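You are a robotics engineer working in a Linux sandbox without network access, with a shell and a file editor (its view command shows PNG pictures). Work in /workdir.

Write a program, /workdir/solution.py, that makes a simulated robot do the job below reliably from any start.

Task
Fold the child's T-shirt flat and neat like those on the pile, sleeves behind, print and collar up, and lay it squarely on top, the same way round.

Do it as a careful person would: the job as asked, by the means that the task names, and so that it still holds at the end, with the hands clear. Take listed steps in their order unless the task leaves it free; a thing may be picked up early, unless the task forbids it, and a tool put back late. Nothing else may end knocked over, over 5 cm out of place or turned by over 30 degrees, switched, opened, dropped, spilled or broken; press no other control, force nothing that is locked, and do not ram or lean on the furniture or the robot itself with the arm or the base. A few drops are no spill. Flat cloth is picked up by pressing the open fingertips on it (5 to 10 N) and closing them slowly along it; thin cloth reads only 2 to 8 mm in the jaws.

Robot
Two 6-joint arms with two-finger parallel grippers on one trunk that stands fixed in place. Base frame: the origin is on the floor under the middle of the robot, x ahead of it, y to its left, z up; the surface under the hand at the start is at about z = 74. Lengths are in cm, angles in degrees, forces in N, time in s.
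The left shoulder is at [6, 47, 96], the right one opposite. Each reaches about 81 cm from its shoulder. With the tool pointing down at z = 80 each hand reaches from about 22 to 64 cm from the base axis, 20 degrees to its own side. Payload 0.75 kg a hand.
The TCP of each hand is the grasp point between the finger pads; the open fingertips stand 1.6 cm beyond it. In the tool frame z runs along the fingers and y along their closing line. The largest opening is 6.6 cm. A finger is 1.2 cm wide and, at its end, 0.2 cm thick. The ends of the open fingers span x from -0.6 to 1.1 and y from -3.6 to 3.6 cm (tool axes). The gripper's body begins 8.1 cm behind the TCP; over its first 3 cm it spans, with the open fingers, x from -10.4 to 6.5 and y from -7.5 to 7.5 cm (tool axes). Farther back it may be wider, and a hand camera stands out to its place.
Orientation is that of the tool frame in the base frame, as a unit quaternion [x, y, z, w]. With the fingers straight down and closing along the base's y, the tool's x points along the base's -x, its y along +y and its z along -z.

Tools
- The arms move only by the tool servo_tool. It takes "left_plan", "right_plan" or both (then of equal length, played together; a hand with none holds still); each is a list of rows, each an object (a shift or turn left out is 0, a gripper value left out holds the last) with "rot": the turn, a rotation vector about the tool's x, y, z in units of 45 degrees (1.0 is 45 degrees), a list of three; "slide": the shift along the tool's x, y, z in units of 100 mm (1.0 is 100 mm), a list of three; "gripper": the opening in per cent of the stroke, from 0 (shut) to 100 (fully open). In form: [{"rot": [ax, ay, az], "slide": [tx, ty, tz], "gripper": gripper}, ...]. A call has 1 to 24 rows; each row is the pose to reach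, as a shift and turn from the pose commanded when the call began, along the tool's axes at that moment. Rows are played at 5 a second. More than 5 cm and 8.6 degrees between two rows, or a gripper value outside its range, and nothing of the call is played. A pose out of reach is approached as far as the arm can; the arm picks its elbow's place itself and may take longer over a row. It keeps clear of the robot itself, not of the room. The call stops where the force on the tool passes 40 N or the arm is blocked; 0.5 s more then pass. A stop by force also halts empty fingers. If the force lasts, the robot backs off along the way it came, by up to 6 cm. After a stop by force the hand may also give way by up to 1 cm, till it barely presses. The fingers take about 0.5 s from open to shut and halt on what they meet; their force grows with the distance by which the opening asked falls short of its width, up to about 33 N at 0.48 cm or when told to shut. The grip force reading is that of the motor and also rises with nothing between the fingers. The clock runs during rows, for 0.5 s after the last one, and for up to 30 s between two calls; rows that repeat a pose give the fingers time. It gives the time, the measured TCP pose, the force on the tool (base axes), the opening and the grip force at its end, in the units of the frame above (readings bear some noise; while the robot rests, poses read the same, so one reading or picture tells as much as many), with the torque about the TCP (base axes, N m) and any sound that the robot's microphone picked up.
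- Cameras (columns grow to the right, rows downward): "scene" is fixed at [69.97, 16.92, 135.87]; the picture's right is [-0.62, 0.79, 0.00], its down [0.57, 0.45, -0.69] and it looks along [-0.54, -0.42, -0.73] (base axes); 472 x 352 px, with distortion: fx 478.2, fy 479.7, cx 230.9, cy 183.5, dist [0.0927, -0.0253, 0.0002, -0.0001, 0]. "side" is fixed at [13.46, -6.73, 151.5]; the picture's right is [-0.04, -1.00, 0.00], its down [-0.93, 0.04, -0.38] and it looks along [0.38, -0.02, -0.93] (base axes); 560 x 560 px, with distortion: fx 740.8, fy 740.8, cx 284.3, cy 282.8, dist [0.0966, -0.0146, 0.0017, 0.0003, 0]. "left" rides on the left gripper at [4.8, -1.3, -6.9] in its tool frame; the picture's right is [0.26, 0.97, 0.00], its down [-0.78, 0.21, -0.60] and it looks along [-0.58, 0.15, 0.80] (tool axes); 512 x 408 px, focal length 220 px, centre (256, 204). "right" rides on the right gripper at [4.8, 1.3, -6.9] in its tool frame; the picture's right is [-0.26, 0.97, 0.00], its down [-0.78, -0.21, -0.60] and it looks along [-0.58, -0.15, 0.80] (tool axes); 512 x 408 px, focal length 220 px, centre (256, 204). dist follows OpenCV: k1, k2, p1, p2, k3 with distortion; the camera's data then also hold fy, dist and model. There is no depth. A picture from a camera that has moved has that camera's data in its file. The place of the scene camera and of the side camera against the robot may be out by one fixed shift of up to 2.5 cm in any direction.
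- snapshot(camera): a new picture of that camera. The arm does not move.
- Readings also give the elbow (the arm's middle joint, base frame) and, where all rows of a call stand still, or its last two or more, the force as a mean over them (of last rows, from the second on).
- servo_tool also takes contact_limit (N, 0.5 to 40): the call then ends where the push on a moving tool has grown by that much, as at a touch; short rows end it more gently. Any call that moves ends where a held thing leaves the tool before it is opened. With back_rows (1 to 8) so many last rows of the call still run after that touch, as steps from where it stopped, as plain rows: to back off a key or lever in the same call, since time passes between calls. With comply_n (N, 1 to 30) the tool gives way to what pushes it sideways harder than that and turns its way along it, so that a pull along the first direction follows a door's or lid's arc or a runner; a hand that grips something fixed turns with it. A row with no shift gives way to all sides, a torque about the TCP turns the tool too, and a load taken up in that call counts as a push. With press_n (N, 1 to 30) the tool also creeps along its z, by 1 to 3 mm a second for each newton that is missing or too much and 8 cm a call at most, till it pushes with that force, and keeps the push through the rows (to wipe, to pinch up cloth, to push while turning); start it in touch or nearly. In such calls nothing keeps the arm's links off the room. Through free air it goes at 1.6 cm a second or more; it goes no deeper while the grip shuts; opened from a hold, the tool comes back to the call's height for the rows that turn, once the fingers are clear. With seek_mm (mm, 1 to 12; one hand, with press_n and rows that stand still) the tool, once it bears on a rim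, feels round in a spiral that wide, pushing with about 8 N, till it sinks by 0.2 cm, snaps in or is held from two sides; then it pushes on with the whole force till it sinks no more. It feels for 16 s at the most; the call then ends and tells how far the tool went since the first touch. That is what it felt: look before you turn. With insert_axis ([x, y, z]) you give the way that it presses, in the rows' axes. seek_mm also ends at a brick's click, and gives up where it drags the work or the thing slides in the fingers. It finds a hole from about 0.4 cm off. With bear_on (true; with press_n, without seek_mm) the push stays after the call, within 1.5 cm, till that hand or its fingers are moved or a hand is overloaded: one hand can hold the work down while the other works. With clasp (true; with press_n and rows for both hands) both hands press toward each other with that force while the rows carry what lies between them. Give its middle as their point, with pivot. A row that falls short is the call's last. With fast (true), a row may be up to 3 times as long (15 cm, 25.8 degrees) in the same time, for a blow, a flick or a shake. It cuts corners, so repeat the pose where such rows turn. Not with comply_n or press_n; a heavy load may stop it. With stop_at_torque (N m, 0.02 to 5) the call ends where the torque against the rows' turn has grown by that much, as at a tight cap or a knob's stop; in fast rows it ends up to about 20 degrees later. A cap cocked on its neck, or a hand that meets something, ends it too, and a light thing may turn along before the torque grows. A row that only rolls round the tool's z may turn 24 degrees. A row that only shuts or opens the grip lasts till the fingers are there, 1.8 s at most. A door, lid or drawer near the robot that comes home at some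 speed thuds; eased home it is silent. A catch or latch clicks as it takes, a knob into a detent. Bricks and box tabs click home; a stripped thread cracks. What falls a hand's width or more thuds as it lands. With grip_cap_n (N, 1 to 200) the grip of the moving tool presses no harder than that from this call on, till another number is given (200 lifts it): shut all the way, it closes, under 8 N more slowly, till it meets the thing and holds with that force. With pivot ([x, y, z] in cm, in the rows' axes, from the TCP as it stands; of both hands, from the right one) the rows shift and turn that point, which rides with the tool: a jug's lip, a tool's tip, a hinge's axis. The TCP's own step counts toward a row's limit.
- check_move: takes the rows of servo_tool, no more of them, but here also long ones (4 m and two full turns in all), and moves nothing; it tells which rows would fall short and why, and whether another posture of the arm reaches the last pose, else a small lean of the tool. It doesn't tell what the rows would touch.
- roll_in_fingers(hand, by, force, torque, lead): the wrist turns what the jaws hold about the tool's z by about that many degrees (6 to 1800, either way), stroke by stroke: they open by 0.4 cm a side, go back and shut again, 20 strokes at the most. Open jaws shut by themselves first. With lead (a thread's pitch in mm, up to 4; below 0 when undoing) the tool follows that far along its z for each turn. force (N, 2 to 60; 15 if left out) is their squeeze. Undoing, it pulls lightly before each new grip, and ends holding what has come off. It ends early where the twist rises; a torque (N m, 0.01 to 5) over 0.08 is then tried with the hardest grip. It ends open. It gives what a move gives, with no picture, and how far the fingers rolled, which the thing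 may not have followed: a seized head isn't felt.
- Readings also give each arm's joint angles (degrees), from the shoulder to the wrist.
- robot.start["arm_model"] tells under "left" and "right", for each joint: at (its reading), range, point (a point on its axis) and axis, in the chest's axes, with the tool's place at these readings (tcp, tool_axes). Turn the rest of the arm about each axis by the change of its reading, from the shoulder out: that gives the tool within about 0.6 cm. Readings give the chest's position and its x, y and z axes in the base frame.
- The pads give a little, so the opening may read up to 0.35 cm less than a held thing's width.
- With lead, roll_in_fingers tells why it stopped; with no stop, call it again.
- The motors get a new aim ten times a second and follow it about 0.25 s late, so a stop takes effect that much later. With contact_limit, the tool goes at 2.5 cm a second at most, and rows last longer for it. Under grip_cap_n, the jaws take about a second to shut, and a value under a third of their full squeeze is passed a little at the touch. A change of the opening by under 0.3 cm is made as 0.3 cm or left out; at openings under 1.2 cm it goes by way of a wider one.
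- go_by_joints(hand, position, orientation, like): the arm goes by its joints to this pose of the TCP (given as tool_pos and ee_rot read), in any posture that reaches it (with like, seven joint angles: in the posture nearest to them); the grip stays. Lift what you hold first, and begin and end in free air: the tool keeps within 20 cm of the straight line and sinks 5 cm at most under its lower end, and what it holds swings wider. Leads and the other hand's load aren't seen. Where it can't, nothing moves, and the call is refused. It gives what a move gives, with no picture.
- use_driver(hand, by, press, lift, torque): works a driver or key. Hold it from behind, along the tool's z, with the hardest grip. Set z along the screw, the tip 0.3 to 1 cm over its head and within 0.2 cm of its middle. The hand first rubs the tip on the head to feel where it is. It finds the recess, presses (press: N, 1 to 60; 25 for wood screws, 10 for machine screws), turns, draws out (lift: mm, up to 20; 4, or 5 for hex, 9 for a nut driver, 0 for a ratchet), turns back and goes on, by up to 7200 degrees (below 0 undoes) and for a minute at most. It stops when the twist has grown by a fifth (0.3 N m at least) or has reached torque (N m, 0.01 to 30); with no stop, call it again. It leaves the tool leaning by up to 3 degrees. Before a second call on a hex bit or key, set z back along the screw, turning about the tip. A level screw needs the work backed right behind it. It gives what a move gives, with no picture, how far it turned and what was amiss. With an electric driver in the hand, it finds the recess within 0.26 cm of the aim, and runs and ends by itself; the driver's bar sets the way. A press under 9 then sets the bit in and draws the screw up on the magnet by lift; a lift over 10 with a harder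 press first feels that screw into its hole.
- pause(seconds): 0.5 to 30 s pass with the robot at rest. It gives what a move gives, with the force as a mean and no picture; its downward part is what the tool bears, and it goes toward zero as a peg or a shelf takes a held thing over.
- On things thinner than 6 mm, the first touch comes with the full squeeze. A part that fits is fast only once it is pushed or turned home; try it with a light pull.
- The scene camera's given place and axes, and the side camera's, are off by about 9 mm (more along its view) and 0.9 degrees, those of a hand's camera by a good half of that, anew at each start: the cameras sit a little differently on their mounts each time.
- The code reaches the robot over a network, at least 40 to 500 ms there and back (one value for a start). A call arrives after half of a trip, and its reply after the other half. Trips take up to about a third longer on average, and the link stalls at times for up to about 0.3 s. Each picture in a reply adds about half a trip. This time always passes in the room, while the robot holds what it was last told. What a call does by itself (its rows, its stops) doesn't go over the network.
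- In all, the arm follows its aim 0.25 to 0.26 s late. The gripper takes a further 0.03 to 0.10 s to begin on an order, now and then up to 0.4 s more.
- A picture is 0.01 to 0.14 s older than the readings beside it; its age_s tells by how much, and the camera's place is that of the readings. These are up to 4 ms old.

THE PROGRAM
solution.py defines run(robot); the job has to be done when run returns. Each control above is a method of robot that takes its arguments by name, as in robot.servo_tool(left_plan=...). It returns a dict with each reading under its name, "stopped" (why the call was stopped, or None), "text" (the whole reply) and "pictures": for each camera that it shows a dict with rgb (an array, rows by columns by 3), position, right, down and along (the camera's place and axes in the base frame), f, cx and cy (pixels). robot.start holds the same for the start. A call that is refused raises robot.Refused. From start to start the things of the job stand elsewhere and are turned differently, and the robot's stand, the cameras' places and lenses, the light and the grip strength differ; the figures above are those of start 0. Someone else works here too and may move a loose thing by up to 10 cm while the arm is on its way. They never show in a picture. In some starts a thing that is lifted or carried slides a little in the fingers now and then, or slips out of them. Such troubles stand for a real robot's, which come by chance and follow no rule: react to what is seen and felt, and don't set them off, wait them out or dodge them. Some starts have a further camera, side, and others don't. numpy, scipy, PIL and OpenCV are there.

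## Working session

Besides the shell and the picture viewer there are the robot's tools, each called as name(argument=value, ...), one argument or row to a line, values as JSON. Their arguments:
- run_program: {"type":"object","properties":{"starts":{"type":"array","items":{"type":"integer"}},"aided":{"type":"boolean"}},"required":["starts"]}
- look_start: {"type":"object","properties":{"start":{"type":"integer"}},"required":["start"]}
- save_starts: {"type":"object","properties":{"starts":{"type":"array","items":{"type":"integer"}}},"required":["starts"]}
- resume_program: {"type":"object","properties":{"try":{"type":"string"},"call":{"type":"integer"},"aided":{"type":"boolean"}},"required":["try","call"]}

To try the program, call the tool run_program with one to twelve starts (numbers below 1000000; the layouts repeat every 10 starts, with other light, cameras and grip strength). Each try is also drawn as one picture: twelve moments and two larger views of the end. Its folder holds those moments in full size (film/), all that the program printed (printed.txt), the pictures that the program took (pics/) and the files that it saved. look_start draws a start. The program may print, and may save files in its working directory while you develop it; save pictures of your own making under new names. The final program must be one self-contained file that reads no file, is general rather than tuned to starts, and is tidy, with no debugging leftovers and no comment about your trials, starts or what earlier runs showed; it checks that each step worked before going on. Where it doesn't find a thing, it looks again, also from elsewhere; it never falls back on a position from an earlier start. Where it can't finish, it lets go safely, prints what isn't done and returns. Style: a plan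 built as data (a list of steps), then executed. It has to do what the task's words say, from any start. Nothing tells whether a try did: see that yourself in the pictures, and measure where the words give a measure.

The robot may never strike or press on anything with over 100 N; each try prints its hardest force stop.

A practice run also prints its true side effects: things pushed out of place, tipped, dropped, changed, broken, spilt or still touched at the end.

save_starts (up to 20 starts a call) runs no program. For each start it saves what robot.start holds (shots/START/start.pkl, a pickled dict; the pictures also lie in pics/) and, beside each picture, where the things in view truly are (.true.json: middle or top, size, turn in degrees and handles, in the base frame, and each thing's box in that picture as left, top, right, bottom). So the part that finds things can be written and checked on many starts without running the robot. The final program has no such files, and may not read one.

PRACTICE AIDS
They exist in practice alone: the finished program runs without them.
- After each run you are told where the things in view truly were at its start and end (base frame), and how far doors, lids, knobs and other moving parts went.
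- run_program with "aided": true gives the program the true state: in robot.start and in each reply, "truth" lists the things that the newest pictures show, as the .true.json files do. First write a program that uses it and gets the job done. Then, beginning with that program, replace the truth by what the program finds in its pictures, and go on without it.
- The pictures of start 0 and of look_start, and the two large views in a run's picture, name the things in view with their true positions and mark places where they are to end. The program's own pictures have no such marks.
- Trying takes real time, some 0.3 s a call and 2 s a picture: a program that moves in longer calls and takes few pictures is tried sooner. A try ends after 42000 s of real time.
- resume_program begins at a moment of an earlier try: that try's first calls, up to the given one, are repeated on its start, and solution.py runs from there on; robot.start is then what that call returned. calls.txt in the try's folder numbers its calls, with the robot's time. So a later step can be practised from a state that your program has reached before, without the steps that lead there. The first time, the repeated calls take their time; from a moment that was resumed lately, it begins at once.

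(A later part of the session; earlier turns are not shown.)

View /workdir/v/a.png

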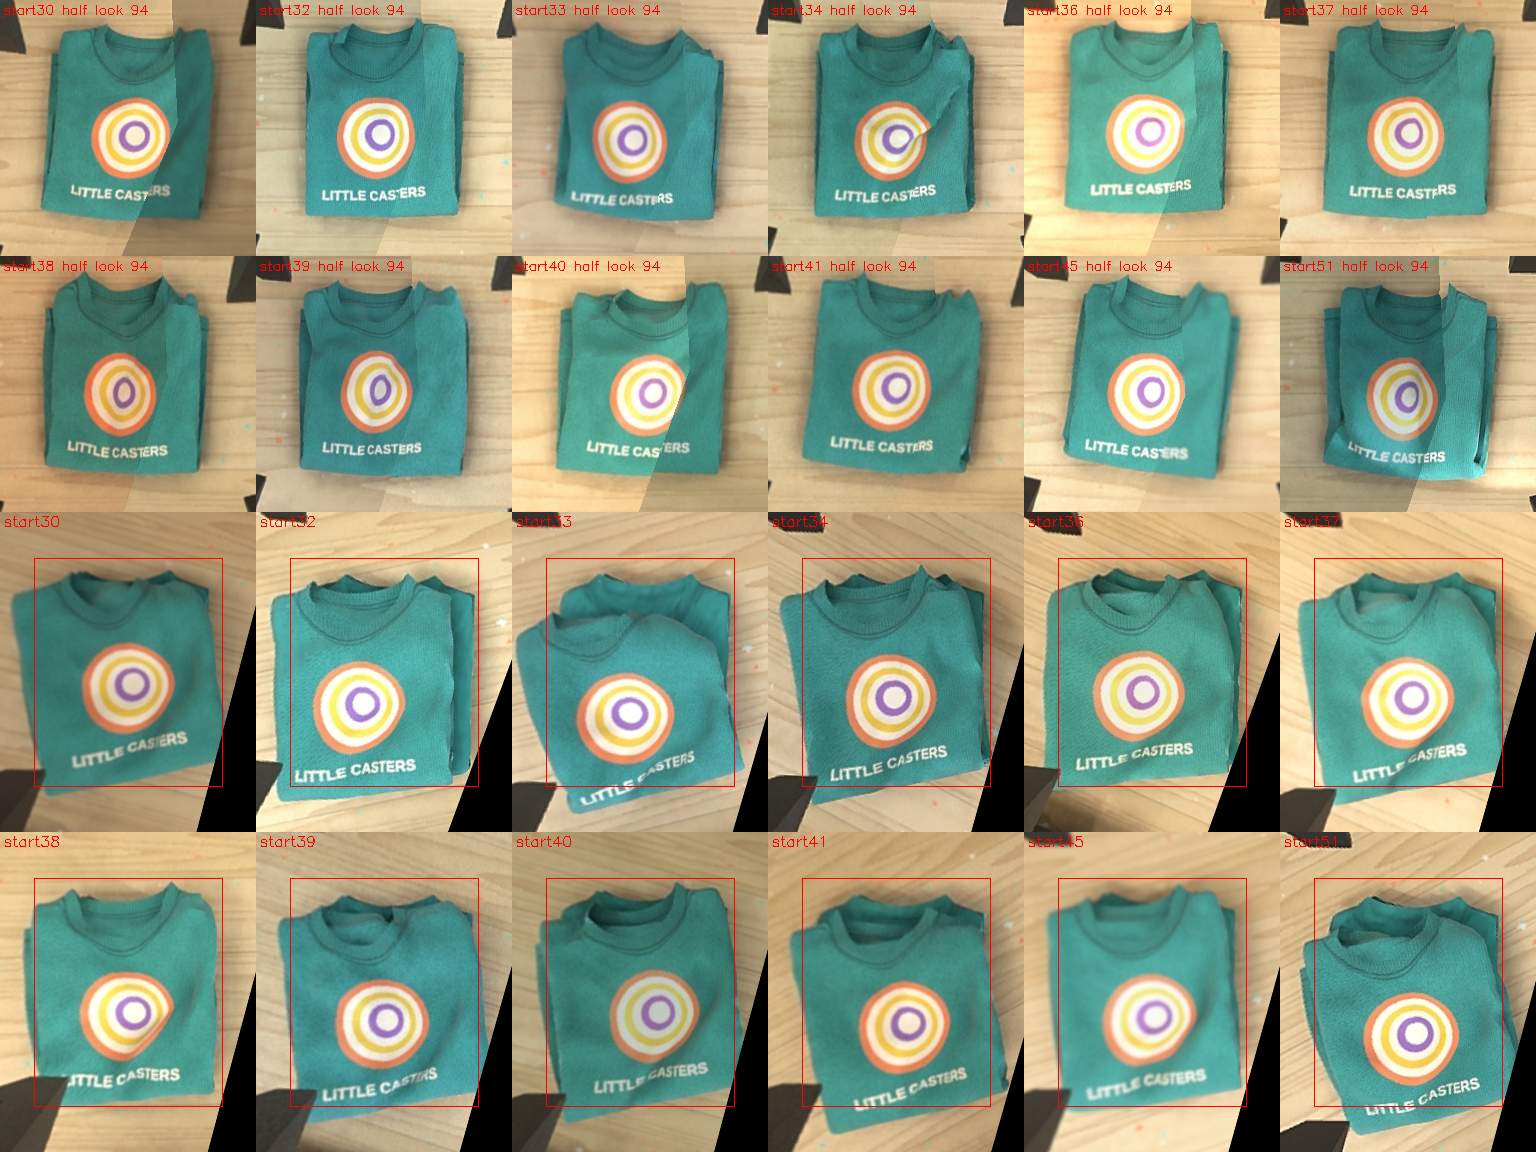

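```bash
cd /workdir/dev && ls && wc -l core.py job.py && cat core.py
```

```text
buck.py
buck2.py
c1.py
c2.py
c3.py
c4.py
cal1.py
cal2.py
cal3.py
cam.py
core.py
core10.py
core8.py
e1.py
e2.py
e3.py
e4.py
e5.py
e6.py
e7.py
e8.py
ed.py
ev.py
fake.py
fake2.py
hooks.py
ids.py
job.py
job10.py
job9.py
kin.py
laid.py
lib0.py
lib1.py
look.py
m.py
mk.sh
p1.py
p2.py
p3.py
pl.py
pv.py
stiff.py
t1.py
t2.py
t3.py
tail.py
tail10.py
v10.py
v11.py
v12.py
v9.py
  576 core.py
  427 job.py
 1003 total
"""Fold the T-shirt that lies print down on the table and lay it on the pile.

The shirt is slid to where both hands reach, its sides are folded in, its collar half is folded down over the
hem, and the packet is slid beside the pile and towed onto it. Everything is measured with the hand cameras.
Lengths are in cm and angles in degrees.
"""
from collections import namedtuple

import cv2
import numpy as np
from scipy import ndimage
from scipy.optimize import least_squares
from scipy.spatial.transform import Rotation

HANDS = ("left", "right")
SIDE = {"left": 1, "right": -1}
UP = np.array([0, 0, 1.0])
TABLE = 74.0                     # height of the table top
TIP = np.array([0, 0, 1.6])      # fingertips in the tool frame
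STROKE = 6.6                     # largest opening of a gripper
REACH = 57.5                     # longest distance of a wrist from its shoulder that is used
NEAREST = 25.0                   # least x at which the hands work
JOINT_LAG = 0.5                  # how far a pressing hand trails its command
JOINTS = [0, 1, 3, 4, 5, 6]      # the six real joints among the seven readings

# Half the outline of the garment: along it from the hem, and sideways from its middle line.
PATTERN = np.array([[0, 0], [0, 16.65], [26.4, 16.65], [24.8, 20.25], [33.9, 25.8], [34.6, 25.2],
                    [40.3, 15.5], [43.8, 6.8], [45.1, 5.2], [44.1, 3.6], [43.6, 1.7], [43.5, 0]])
MIDDLE = 22.5                    # distance of the garment's middle from its hem
SHOULDERS = 42.3                 # distance of the shoulder line from the hem, where the sides are folded
CUFF = (32.0, 24.65)             # the point of a cuff by which it is taken
FOLDED = (22.4, 18.2)            # length and width of a folded shirt
PRINT = (14.2, 5.0)              # distance of the round print's middle from the collar's tips, and its radius
PILE_TOP = TABLE + 4.2           # height of the pile's top
PILE_RIM = TABLE + 2.5           # height of the outline that the pile shows from above

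LEAST_SCORE = 0.45               # how well a shape must cover the cloth to count as found
MOST_MISFIT = 60                 # area by which the shirt may differ from the form that a step should give it
MOST_CHANGE = 25                 # area by which a thing may differ from how it was last seen
MOST_SETBACKS = 8

# Where cloth is pinched: the point under the inner finger, the heading into the cloth, the hand's yaw and its splay.
Grip = namedtuple("Grip", "point inward yaw splay", defaults=[0])


class GiveUp(Exception):
    """The job cannot be finished."""


class Setback(GiveUp):
    """A step did not work, but left things so that it can be tried again."""


# ---------------------------------------------------------------- geometry

def vec(*values):
    return np.array(values, float)


def unit(heading):
    """Level unit vector with this heading (degrees)."""
    return vec(np.cos(np.radians(heading)), np.sin(np.radians(heading)), 0)


def heading_of(v):
    return np.degrees(np.arctan2(v[1], v[0]))


def wrap(angle):
    return (angle + 180) % 360 - 180


def turn(rotvec):
    """Matrix of a rotation vector in degrees."""
    return cv2.Rodrigues(np.radians(np.asarray(rotvec, float)))[0]


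def rotvec_of(matrix):
    return Rotation.from_matrix(matrix).as_rotvec(degrees=True)


def tilted(angle, toward):
    """Rotation that swings downward fingers by an angle toward a heading."""
    return turn(angle * unit(toward - 90))


def upright(yaw):
    """Fingers down, closing across this heading."""
    return turn([0, 0, yaw]) @ np.diag([-1.0, 1.0, -1.0])


class Frame:
    """Place of a flat thing on the table: its middle and the heading of its collar."""

    def __init__(self, x, y, heading):
        self.centre, self.heading = vec(x, y, 0), heading

    def at(self, along, across, z=TABLE):
        return self.centre + along * unit(self.heading) + across * unit(self.heading + 90) + [0, 0, z]

    def local(self, points):
        axes = np.array([unit(self.heading), unit(self.heading + 90)])[:, :2]
        return (np.asarray(points)[..., :2] - self.centre[:2]) @ axes.T

    def moved(self, along, across=0):
        return Frame(*self.at(along, across)[:2], self.heading)

    def reversed(self):
        return Frame(*self.centre[:2], wrap(self.heading + 180))

    def toward(self, other, share):
        """A frame at a share of the way to another; x, y and heading may each have their own share."""
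        x, y, turned = share * np.r_[(other.centre - self.centre)[:2], wrap(other.heading - self.heading)]
        return Frame(self.centre[0] + x, self.centre[1] + y, self.heading + turned)

    def off(self, other):
        """Distance and angle from another frame."""
        return np.linalg.norm(self.centre - other.centre), abs(wrap(self.heading - other.heading))

    def near(self, other, distance, angle):
        return all(np.less_equal(self.off(other), (distance, angle)))


ROOM = Frame(0, 0, 0)


def outside(points, polygon):
    """Signed distance of points from a polygon, positive outside."""
    step = np.roll(polygon, -1, 0) - polygon
    rel = points[:, None] - polygon
    share = np.clip((rel * step).sum(2) / ((step * step).sum(1) + 1e-9), 0, 1)
    distance = np.sqrt(((rel - share[..., None] * step) ** 2).sum(2).min(1))
    spans = (rel[..., 1] < 0) != (rel[..., 1] < step[:, 1])
    ahead = rel[..., 0] < rel[..., 1] * step[:, 0] / np.where(step[:, 1] == 0, 1e-9, step[:, 1])
    return np.where((spans & ahead).sum(1) % 2, -distance, distance)


def shirt_shape(points, *folds):
    """Signed distance from the spread shirt; a folded side, left first, is given by its half widths at hem and shoulder."""
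    halves = [PATTERN, PATTERN]
    for side, (hem, shoulder) in enumerate(np.reshape(folds, (-1, 2))):
        top = np.interp(shoulder, PATTERN[7:4:-1, 1], PATTERN[7:4:-1, 0])
        halves[side] = np.vstack([[0, 0], [0, hem], [top, max(shoulder, 7.0)], PATTERN[7:]])
    return outside(points + [MIDDLE, 0], np.vstack([halves[0], halves[1][-2:0:-1] * [1, -1]]))


def strip_shape(points, hem, left, right):
    """Signed distance from the shirt with both sides folded in, given its half widths."""
    return shirt_shape(points, hem, left, hem, right)


def packet_shape(points, length=FOLDED[0], width=FOLDED[1]):
    """Signed distance from a folded shirt."""
    top = np.vstack([[42.7, width / 2], PATTERN[7:]]) + [length / 2 - PATTERN[:, 0].max(), 0]
    half = np.vstack([[-length / 2, 0], [-length / 2, width / 2], top])
    return outside(points, np.vstack([half, half[-2:0:-1] * [1, -1]]))


def printed_shape(points, length=FOLDED[0], width=FOLDED[1]):
    """Signed distance from the teal part of a folded shirt that lies print up."""
    from_print = np.linalg.norm(points - [length / 2 - PRINT[0], 0], axis=1)
    return np.maximum(packet_shape(points, length, width), PRINT[1] - from_print)


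class Piece(namedtuple("Piece", "frame shape sizes top")):
    """Cloth as it lies: its frame, its shape, the sizes that the shape takes and the height of its outline."""

    def outline(self, points):
        return self.shape(points, *self.sizes)

    def covers(self, points):
        return self.outline(self.frame.local(points)) < 2.5

    def at(self, frame):
        return self._replace(frame=frame)

    def rigid(self):
        """The same piece with its sizes fixed."""
        return self._replace(shape=self.outline, sizes=())


def nowhere(points):
    return np.zeros(len(points), bool)


def soften(errors):
    """Residuals under a Cauchy loss, so that stray points carry little weight."""
    return np.sign(errors) * np.sqrt(np.log1p(errors ** 2))


# ---------------------------------------------------------------- arms

class Arm:
    """Kinematics of one arm, with the errors of its joint readings and of its camera's mount."""

    def __init__(self, start, hand):
        model, chest = start["arm_model"][hand], vec(*start["chest position"])
        self.axes = np.array(model["axis"], float)[JOINTS]
        self.points = np.array(model["point"], float)[JOINTS] + chest
        self.zero = np.array(model["at"], float)[JOINTS]
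        self.range = np.array(model["range"], float)[JOINTS]
        self.tool = np.array(model["tool_axes"], float).T
        self.tip = vec(*model["tcp"]) + chest + self.tool @ TIP
        self.shoulder = self.points[1]
        self.hand_length = np.linalg.norm(self.tip - self.points[4])
        self.errors = np.zeros(12)       # six joint offsets, then the camera's turn and shift

    def forward(self, angles):
        """Fingertip, tool axes and Jacobian at these joint angles."""
        rot, shift, axes, points = np.eye(3), np.zeros(3), [], []
        for axis, point, angle in zip(self.axes, self.points, angles - self.zero):
            axes.append(rot @ axis)
            points.append(rot @ point + shift)
            joint = turn(axis * angle)
            shift, rot = shift + rot @ (point - joint @ point), rot @ joint
        tip = rot @ self.tip + shift
        jacobian = np.vstack([np.radians(np.cross(axes, tip - np.array(points))).T, np.array(axes).T])
        return tip, rot @ self.tool, jacobian

    def inverse(self, tip, rot, angles):
        """Joint angles near the given ones that reach a pose."""
        for _ in range(30):
            now, now_rot, jacobian = self.forward(angles)
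            miss = np.r_[tip - now, rotvec_of(rot @ now_rot.T)]
            if np.abs(miss).max() < 0.02:
                break
            step = np.linalg.solve(jacobian.T @ jacobian + 1e-4 * np.eye(6), jacobian.T @ miss)
            angles = angles + step * min(1, 20 / np.abs(step).max())
        return angles

    def stretch(self, tip, rot):
        """Distance of the wrist from the shoulder."""
        return np.linalg.norm(tip - self.hand_length * rot[:, 2] - self.shoulder)

    def within_reach(self, tip, rot, toward=None):
        """The orientation, leant as far as it takes to reach the tip: away from the shoulder, or toward a heading."""
        toward = heading_of(tip - self.shoulder) if toward is None else toward
        for angle in np.arange(0, 55, 0.5):
            leant = tilted(angle, toward) @ rot
            if self.stretch(tip, leant) <= REACH:
                break
        return leant


# ---------------------------------------------------------------- pictures

def cloth_and_table(rgb):
    """Masks of the teal cloth and of the bare table."""
    red, green, blue = cv2.GaussianBlur(rgb.astype(np.float32), (0, 0), 0.8).transpose(2, 0, 1)
    cloth = ((green - red) / (green + red + 20) > 0.12) & (green > 35)
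    warmth = np.where((red > 90) & (red > green), red / (blue + 1), 0)
    wood = np.median(warmth[warmth > 1.1]) if (warmth > 1.1).any() else np.inf
    return [ndimage.binary_opening(mask, np.ones((3, 3))) for mask in (cloth, warmth > max(1.1, 0.88 * wood))]


def cloth_edges(rgb, cloth):
    """Sub-pixel points at which cloth borders on something brighter and warmer than a gripper."""
    image = cv2.GaussianBlur(rgb.astype(np.float32), (0, 0), 0.8)
    found = [np.zeros((0, 2))]
    for contour in cv2.findContours(cloth.astype(np.uint8), cv2.RETR_LIST, cv2.CHAIN_APPROX_NONE)[0]:
        if cv2.contourArea(contour) < 400:
            continue
        line = ndimage.gaussian_filter1d(contour[:, 0].astype(float), 2, axis=0, mode="wrap")
        normal = (np.roll(line, -1, 0) - np.roll(line, 1, 0))[:, ::-1] * [-1, 1]
        normal /= np.linalg.norm(normal, axis=1, keepdims=True) + 1e-9
        line, normal = line[::5], normal[::5]
        probes = (line[:, None] + np.arange(-4, 4.1, 0.5)[:, None] * normal[:, None]).astype(np.float32)
        colours = cv2.remap(image, probes[..., 0], probes[..., 1], cv2.INTER_LINEAR)
        inner, outer = colours[:, 0], colours[:, -1]
        good = ((probes > 1) & (probes < vec(*rgb.shape[1::-1]) - 2)).all((1, 2))
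        good &= (outer[:, 0] > 0.8 * inner[:, 1]) & (outer[:, 0] > outer[:, 2]) & (inner[:, 1] > 1.2 * inner[:, 0])
        warmth = colours[..., 0] - colours[..., 1]
        share = np.clip((warmth - warmth[:, :1]) / (warmth[:, -1:] - warmth[:, :1] + 1e-6), 0, 1)
        found.append((line + (4.25 - 0.5 * share.sum(1))[:, None] * normal)[good])
    return np.vstack(found)


class View:
    """A picture from a hand camera, with the arm's posture as it was taken."""

    def __init__(self, picture, hand, arm, angles):
        self.hand, self.arm, self.angles, self.rgb = hand, arm, angles, picture["rgb"]
        self.focal, self.middle = picture["f"], vec(picture["cx"], picture["cy"])
        self.tip, rot, _ = arm.forward(angles)
        self.mount = rot.T @ (vec(*picture["position"]) - self.tip)
        self.mount_axes = rot.T @ np.array([picture["right"], picture["down"], picture["along"]], float).T
        self.cloth, self.table = cloth_and_table(self.rgb)
        self.edges = cloth_edges(self.rgb, self.cloth)

    def camera(self, errors=None):
        errors = self.arm.errors if errors is None else errors
        tip, rot, _ = self.arm.forward(self.angles + errors[:6])
        return tip + rot @ (self.mount + errors[9:]), rot @ turn(errors[6:9]) @ self.mount_axes

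    def on_plane(self, pixels, z, errors=None):
        """Where pixels lie on a level plane, and how far that is from the camera."""
        place, axes = self.camera(errors)
        rays = np.c_[(pixels - self.middle) / self.focal, np.ones(len(pixels))] @ axes.T
        offsets = rays * ((z - place[2]) / np.minimum(rays[:, 2], -1e-3))[:, None]
        return place[:2] + offsets[:, :2], np.linalg.norm(offsets, axis=1)

    def sample(self, image, points):
        """Values of an image of this view at points in the room; zero where it does not show them."""
        place, axes = self.camera()
        seen = (points - place) @ axes
        pixels = (seen[..., :2] / np.maximum(seen[..., 2:], 1e-3) * self.focal + self.middle).astype(np.float32)
        pixels = np.clip(pixels, -9, 9999)
        return cv2.remap(image.astype(np.float32), pixels[..., 0], pixels[..., 1], cv2.INTER_LINEAR)


def grid(frame, along, across, z, step=1.0):
    """Points of a level grid in a frame, as an array of rows along it and columns across it."""
    a, b = np.meshgrid(np.arange(*along, step), np.arange(*across, step), indexing="ij")
    return frame.at(a[..., None], b[..., None], z)


def cloth_map(views, points):
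    """From +1 where the views agree on cloth to -1 where they agree on table; 0 where none sees either."""
    cloth = sum(view.sample(view.cloth, points) for view in views)
    table = sum(view.sample(view.table, points) for view in views)
    return (cloth - table) / np.maximum(cloth + table, 1)


def search(views, piece, ignore):
    """The piece placed where it best covers the cloth in the views, anywhere on the table, and how well (up to 1)."""
    points = grid(ROOM, (-20, 130), (-120, 120), piece.top)
    seen = cloth_map(views, points).astype(np.float32)
    seen[ignore(points.reshape(-1, 3)).reshape(seen.shape)] = 0
    patch = grid(ROOM, (-34, 35), (-34, 35), piece.top)
    best = (piece, -np.inf)
    for heading in range(-180, 180, 5):
        distance = piece.outline(Frame(0, 0, heading).local(patch).reshape(-1, 2)).reshape(patch.shape[:2])
        pattern = np.where(distance < 0, 1, np.where(distance < 5, -1, 0)).astype(np.float32)
        scores = cv2.matchTemplate(seen, pattern / np.abs(pattern).sum(), cv2.TM_CCORR)
        _, score, _, (column, row) = cv2.minMaxLoc(scores)
        if score > best[1]:
            best = (piece.at(Frame(*points[row + 34, column + 34, :2], heading)), score)
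    return best


def compare(views, piece, ignore):
    """The areas of bare table within a piece and of stray cloth around it, and the share of it seen as cloth."""
    points = grid(piece.frame, (-34, 35), (-34, 35), piece.top)
    listed = points.reshape(-1, 3)
    distance = piece.outline(piece.frame.local(listed)).reshape(points.shape[:2])
    around = (distance < 10) & ~ignore(listed).reshape(distance.shape)
    bare, stray, seen = np.zeros((3, *distance.shape), bool)
    for view in views:
        place = view.camera()[0]
        slant = np.linalg.norm(points[..., :2] - place[:2], axis=2) / (place[2] - piece.top)
        cloth, table = ((view.sample(mask, points) > 0.5) & (slant < 1.3) for mask in (view.cloth, view.table))
        margin = 1.2 + 1.5 * slant
        bare |= table & (distance < -margin)
        stray |= cloth & (distance > margin) & around
        seen |= cloth
    return (bare & ~seen).sum(), stray.sum(), seen[distance < 0].mean()


def shows_print(view, frame, z):
    """Whether a view shows the purple middle of the print where a folded shirt in this frame has it."""
    red, green, blue = cv2.GaussianBlur(view.rgb.astype(np.float32), (0, 0), 1).transpose(2, 0, 1)
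    pixels = np.argwhere((blue > 1.15 * green) & (red > 1.05 * green) & (blue > 60))[:, ::-1]
    offsets = frame.local(view.on_plane(pixels, z)[0]) - [FOLDED[0] / 2 - PRINT[0], 0]
    offsets = offsets[np.linalg.norm(offsets, axis=1) < 6]
    return len(offsets) > 20 and np.linalg.norm(np.median(offsets, axis=0)) < 2


def calibrate(views, arms, frame):
    """Fit the arms' errors and the flat shirt's place to its edges; gives the place and each view's share that fits."""
    spread = np.r_[np.tile([2.5] * 6 + [0.5] * 3 + [0.35] * 3, 2), 50, 50, 90, 0.01]
    first = np.r_[np.zeros(24), frame.centre[:2], frame.heading, 1]

    def misses(x, view, pixels):
        errors = x[:12] if view.hand == HANDS[0] else x[12:24]
        points, reach = view.on_plane(pixels, TABLE + 0.25, errors)
        return shirt_shape(Frame(*x[24:27]).local(points) / x[27]) / np.maximum(reach / 30, 0.6), reach

    def residuals(x, chosen, scale):
        parts = [0.4 * soften(misses(x, view, pixels)[0] / scale) for view, pixels in chosen]
        for view, _ in chosen:       # the fingertips are close to where they are read
            errors = x[:6] if view.hand == HANDS[0] else x[12:18]
            parts.append((view.arm.forward(view.angles + errors)[0] - view.tip) / 1.2)
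        return np.concatenate(parts + [(x - first) / spread])

    x = first
    for scale, gate in ((2.0, 8.0), (0.6, 4.0), (0.15, 2.0)):
        chosen = []
        for view in views:
            miss, reach = misses(x, view, view.edges)
            pixels = view.edges[(np.abs(miss) < gate) & (reach < 60)]
            chosen.append((view, pixels[::1 + len(pixels) // 80]))
        x = least_squares(residuals, x, x_scale=np.minimum(spread, 2), args=(chosen, scale), max_nfev=15).x
    arms[HANDS[0]].errors, arms[HANDS[1]].errors = x[:12], x[12:24]
    fits = []
    for view in views:
        miss, reach = misses(x, view, view.edges)
        near = np.abs(miss[(np.abs(miss) < 5) & (reach < 60)])
        if len(near) >= 25:
            fits.append(np.mean(near < 0.4))
    return Frame(*x[24:27]), fits


def fit(views, piece, ignore, swing=60):
    """The piece with its frame and sizes fitted to the cloth's edges; swing tells how freely it may turn."""
    points = []
    for view in views:
        found, reach = view.on_plane(view.edges, piece.top)
        points.append(found[(reach < 60) & ~ignore(found)])
    points = np.vstack(points)
    first = np.r_[piece.frame.centre[:2], piece.frame.heading, piece.sizes]
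    spread = np.r_[30, 30, swing, np.full(len(piece.sizes), 2.0)]

    def misses(x, chosen):
        return piece.shape(Frame(*x[:3]).local(chosen), *x[3:])

    def residuals(x, chosen, scale):
        return np.r_[soften(misses(x, chosen) / scale), (x - first) / spread]

    x = first
    for scale, gate in ((2.0, 6.0), (0.7, 3.0), (0.3, 2.0)):
        chosen = points[np.abs(misses(x, points)) < gate]
        x = least_squares(residuals, x, args=(chosen, scale), max_nfev=20).x
    return piece._replace(frame=Frame(*x[:3]), sizes=tuple(x[3:]))


# ---------------------------------------------------------------- motion

class Rig:
    """Both arms, moved by true fingertip poses. A row is (tip, orientation, opening in cm)."""

    def __init__(self, robot):
        self.robot, self.reply = robot, robot.start
        self.arms = {hand: Arm(robot.start, hand) for hand in HANDS}
        self.order = {}      # the pose last commanded, in the robot's own uncorrected terms
        self.goal = {}       # the row last asked for
        self.trim = {hand: np.zeros(3) for hand in HANDS}
        for hand in HANDS:
            self.adopt(hand, self.width(hand))

    def angles(self, hand):
        return np.array(self.reply[hand + "_joint angles"], float)[JOINTS]

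    def width(self, hand):
        return self.reply[hand + "_grip_width"]

    def pose(self, hand):
        arm = self.arms[hand]
        return arm.forward(self.angles(hand) + arm.errors[:6])[:2]

    def reading(self, hand):
        rot = Rotation.from_quat(self.reply[hand + "_ee_rot"]).as_matrix()
        return vec(*self.reply[hand + "_tool_pos"]) + rot @ TIP, rot

    def adopt(self, hand, opening):
        """Take the pose at which the hand stands as the commanded one."""
        self.order[hand], self.goal[hand] = self.reading(hand), (*self.pose(hand), opening)
        self.trim[hand] = np.zeros(3)

    def recover_order(self, hand):
        """Pressing shifts the command along the fingers; tell how far from the force and the arm's springiness."""
        tip, rot = self.order[hand]
        now = self.reading(hand)[0]
        give = np.sum((now - self.arms[hand].shoulder)[:2] ** 2) / 18000
        height = now[2] - self.reply[hand + "_force"][2] * give
        self.order[hand] = (tip + rot[:, 2] * (height - tip[2]) / rot[2, 2], rot)

    def play(self, paths, **options):
        """Play rows for one or both hands together; False if the robot stopped them."""
        orders = {}
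        for hand, path in paths.items():
            arm, orders[hand] = self.arms[hand], []
            angles = self.angles(hand)
            for tip, rot, opening in path:
                angles = arm.inverse(tip + self.trim[hand], rot, angles)
                if (angles < arm.range[:, 0]).any() or (angles > arm.range[:, 1]).any():
                    raise GiveUp(f"the {hand} arm cannot reach {np.round(tip)}")
                orders[hand].append((*arm.forward(angles - arm.errors[:6])[:2], opening))
        orders = self.subdivided(orders)
        for first in range(0, len(next(iter(orders.values()))), 24):
            plans = {}
            for hand, rows in orders.items():
                rows, (origin, axes) = rows[first:first + 24], self.order[hand]
                plans[hand + "_plan"] = [
                    {"slide": (axes.T @ (tip - origin - (rot - axes) @ TIP) / 10).tolist(),
                     "rot": (rotvec_of(axes.T @ rot) / 45).tolist(),
                     "gripper": float(np.clip(100 * opening / STROKE, 0, 100))} for tip, rot, opening in rows]
            self.reply = self.robot.servo_tool(**plans, **options)
            self.order.update({hand: rows[first:first + 24][-1][:2] for hand, rows in orders.items()})
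            if self.reply["stopped"]:
                for hand, path in paths.items():
                    self.adopt(hand, path[-1][2])
                return False
        for hand, path in paths.items():
            self.goal[hand] = path[-1]
            if "press_n" in options:
                self.recover_order(hand)
        return True

    def subdivided(self, orders):
        """The same rows with more put in wherever a step is too long for the robot."""
        last = {hand: (*self.order[hand], self.goal[hand][2]) for hand in orders}
        result = {hand: [] for hand in orders}
        for rows in zip(*orders.values()):
            count = max(steps_between(last[hand], row, 4.8, 8.3) for hand, row in zip(orders, rows))
            for hand, row in zip(orders, rows):
                result[hand] += between(last[hand], row, count)
                last[hand] = row
        return result

    def move(self, goals, pace=4.4):
        """Move in straight lines; a hand is leant on the way where it would not reach."""
        count = max(steps_between(self.goal[hand], row, pace) for hand, row in goals.items())
        self.trim.update({hand: np.zeros(3) for hand in goals})
        paths = {hand: self.reachable(hand, between(self.goal[hand], row, count)) for hand, row in goals.items()}
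        if not self.play(paths):
            raise Setback("an arm was stopped on its way")

    def reachable(self, hand, rows):
        return [(tip, self.arms[hand].within_reach(tip, rot), opening) for tip, rot, opening in rows]

    def steer(self, hands, shift=(0, 0, 0)):
        """Make up for what the soft joints fall short of the last row, while moving on by a small shift."""
        paths = {}
        for hand in hands:
            tip, rot, opening = self.goal[hand]
            self.trim[hand] = np.clip(self.trim[hand] + tip - self.pose(hand)[0], -2, 2)
            paths[hand] = [(tip + np.multiply(shift, share), rot, opening) for share in (0.6, 1)]
        self.play(paths)

    def view(self, hand):
        picture = self.robot.snapshot(camera=hand)["pictures"][hand]
        return View(picture, hand, self.arms[hand], self.angles(hand))

    def viewpoint(self, hand, target, yaw, height, lean=0):
        """A row from which the part of the picture that the fingers leave free is centred on a target."""
        arm = self.arms[hand]
        for angle in np.arange(lean, 60, 1.0):
            rot = tilted(angle, heading_of(target - arm.shoulder)) @ upright(yaw)
            sight = rot @ vec(-0.19, 0, 0.98)
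            tip = target + sight * height / sight[2] - rot @ vec(4.8, 0, -8.5)
            if arm.stretch(tip, rot) < REACH - 2:
                break
        return np.maximum(tip, [27, -np.inf, -np.inf]), rot, STROKE


def lean_and_yaw(rot):
    """An orientation as the rotation vector that leans the fingers (x, y) and their yaw."""
    fingers = rot[:, 2]
    lean = np.degrees(np.arccos(np.clip(-fingers[2], -1, 1))) * unit(heading_of(fingers) - 90)
    return vec(*lean[:2], heading_of(-(turn(-lean) @ rot)[:, 0]))


def steps_between(a, b, pace, swing=7.5):
    """Rows needed from one row to another."""
    angle = np.linalg.norm(lean_and_yaw(b[1]) - lean_and_yaw(a[1]))
    return max(1, int(np.ceil(np.linalg.norm(b[0] - a[0]) / pace)), int(np.ceil(angle / swing)))


def blend(a, b, share):
    """The row at a share of the way from one row to another."""
    first, last = (np.r_[tip, lean_and_yaw(rot), opening] for tip, rot, opening in (a, b))
    x = first + (last - first) * share
    return x[:3], turn([x[3], x[4], 0]) @ upright(x[5]), x[6]


def shares(count):
    return np.linspace(0, 1, count + 1)[1:]


def between(a, b, count):
    """Evenly spaced rows after one row up to another."""
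    return [blend(a, b, share) for share in shares(count)]


def shifted(row, shift):
    return row[0] + shift, row[1], row[2]
```

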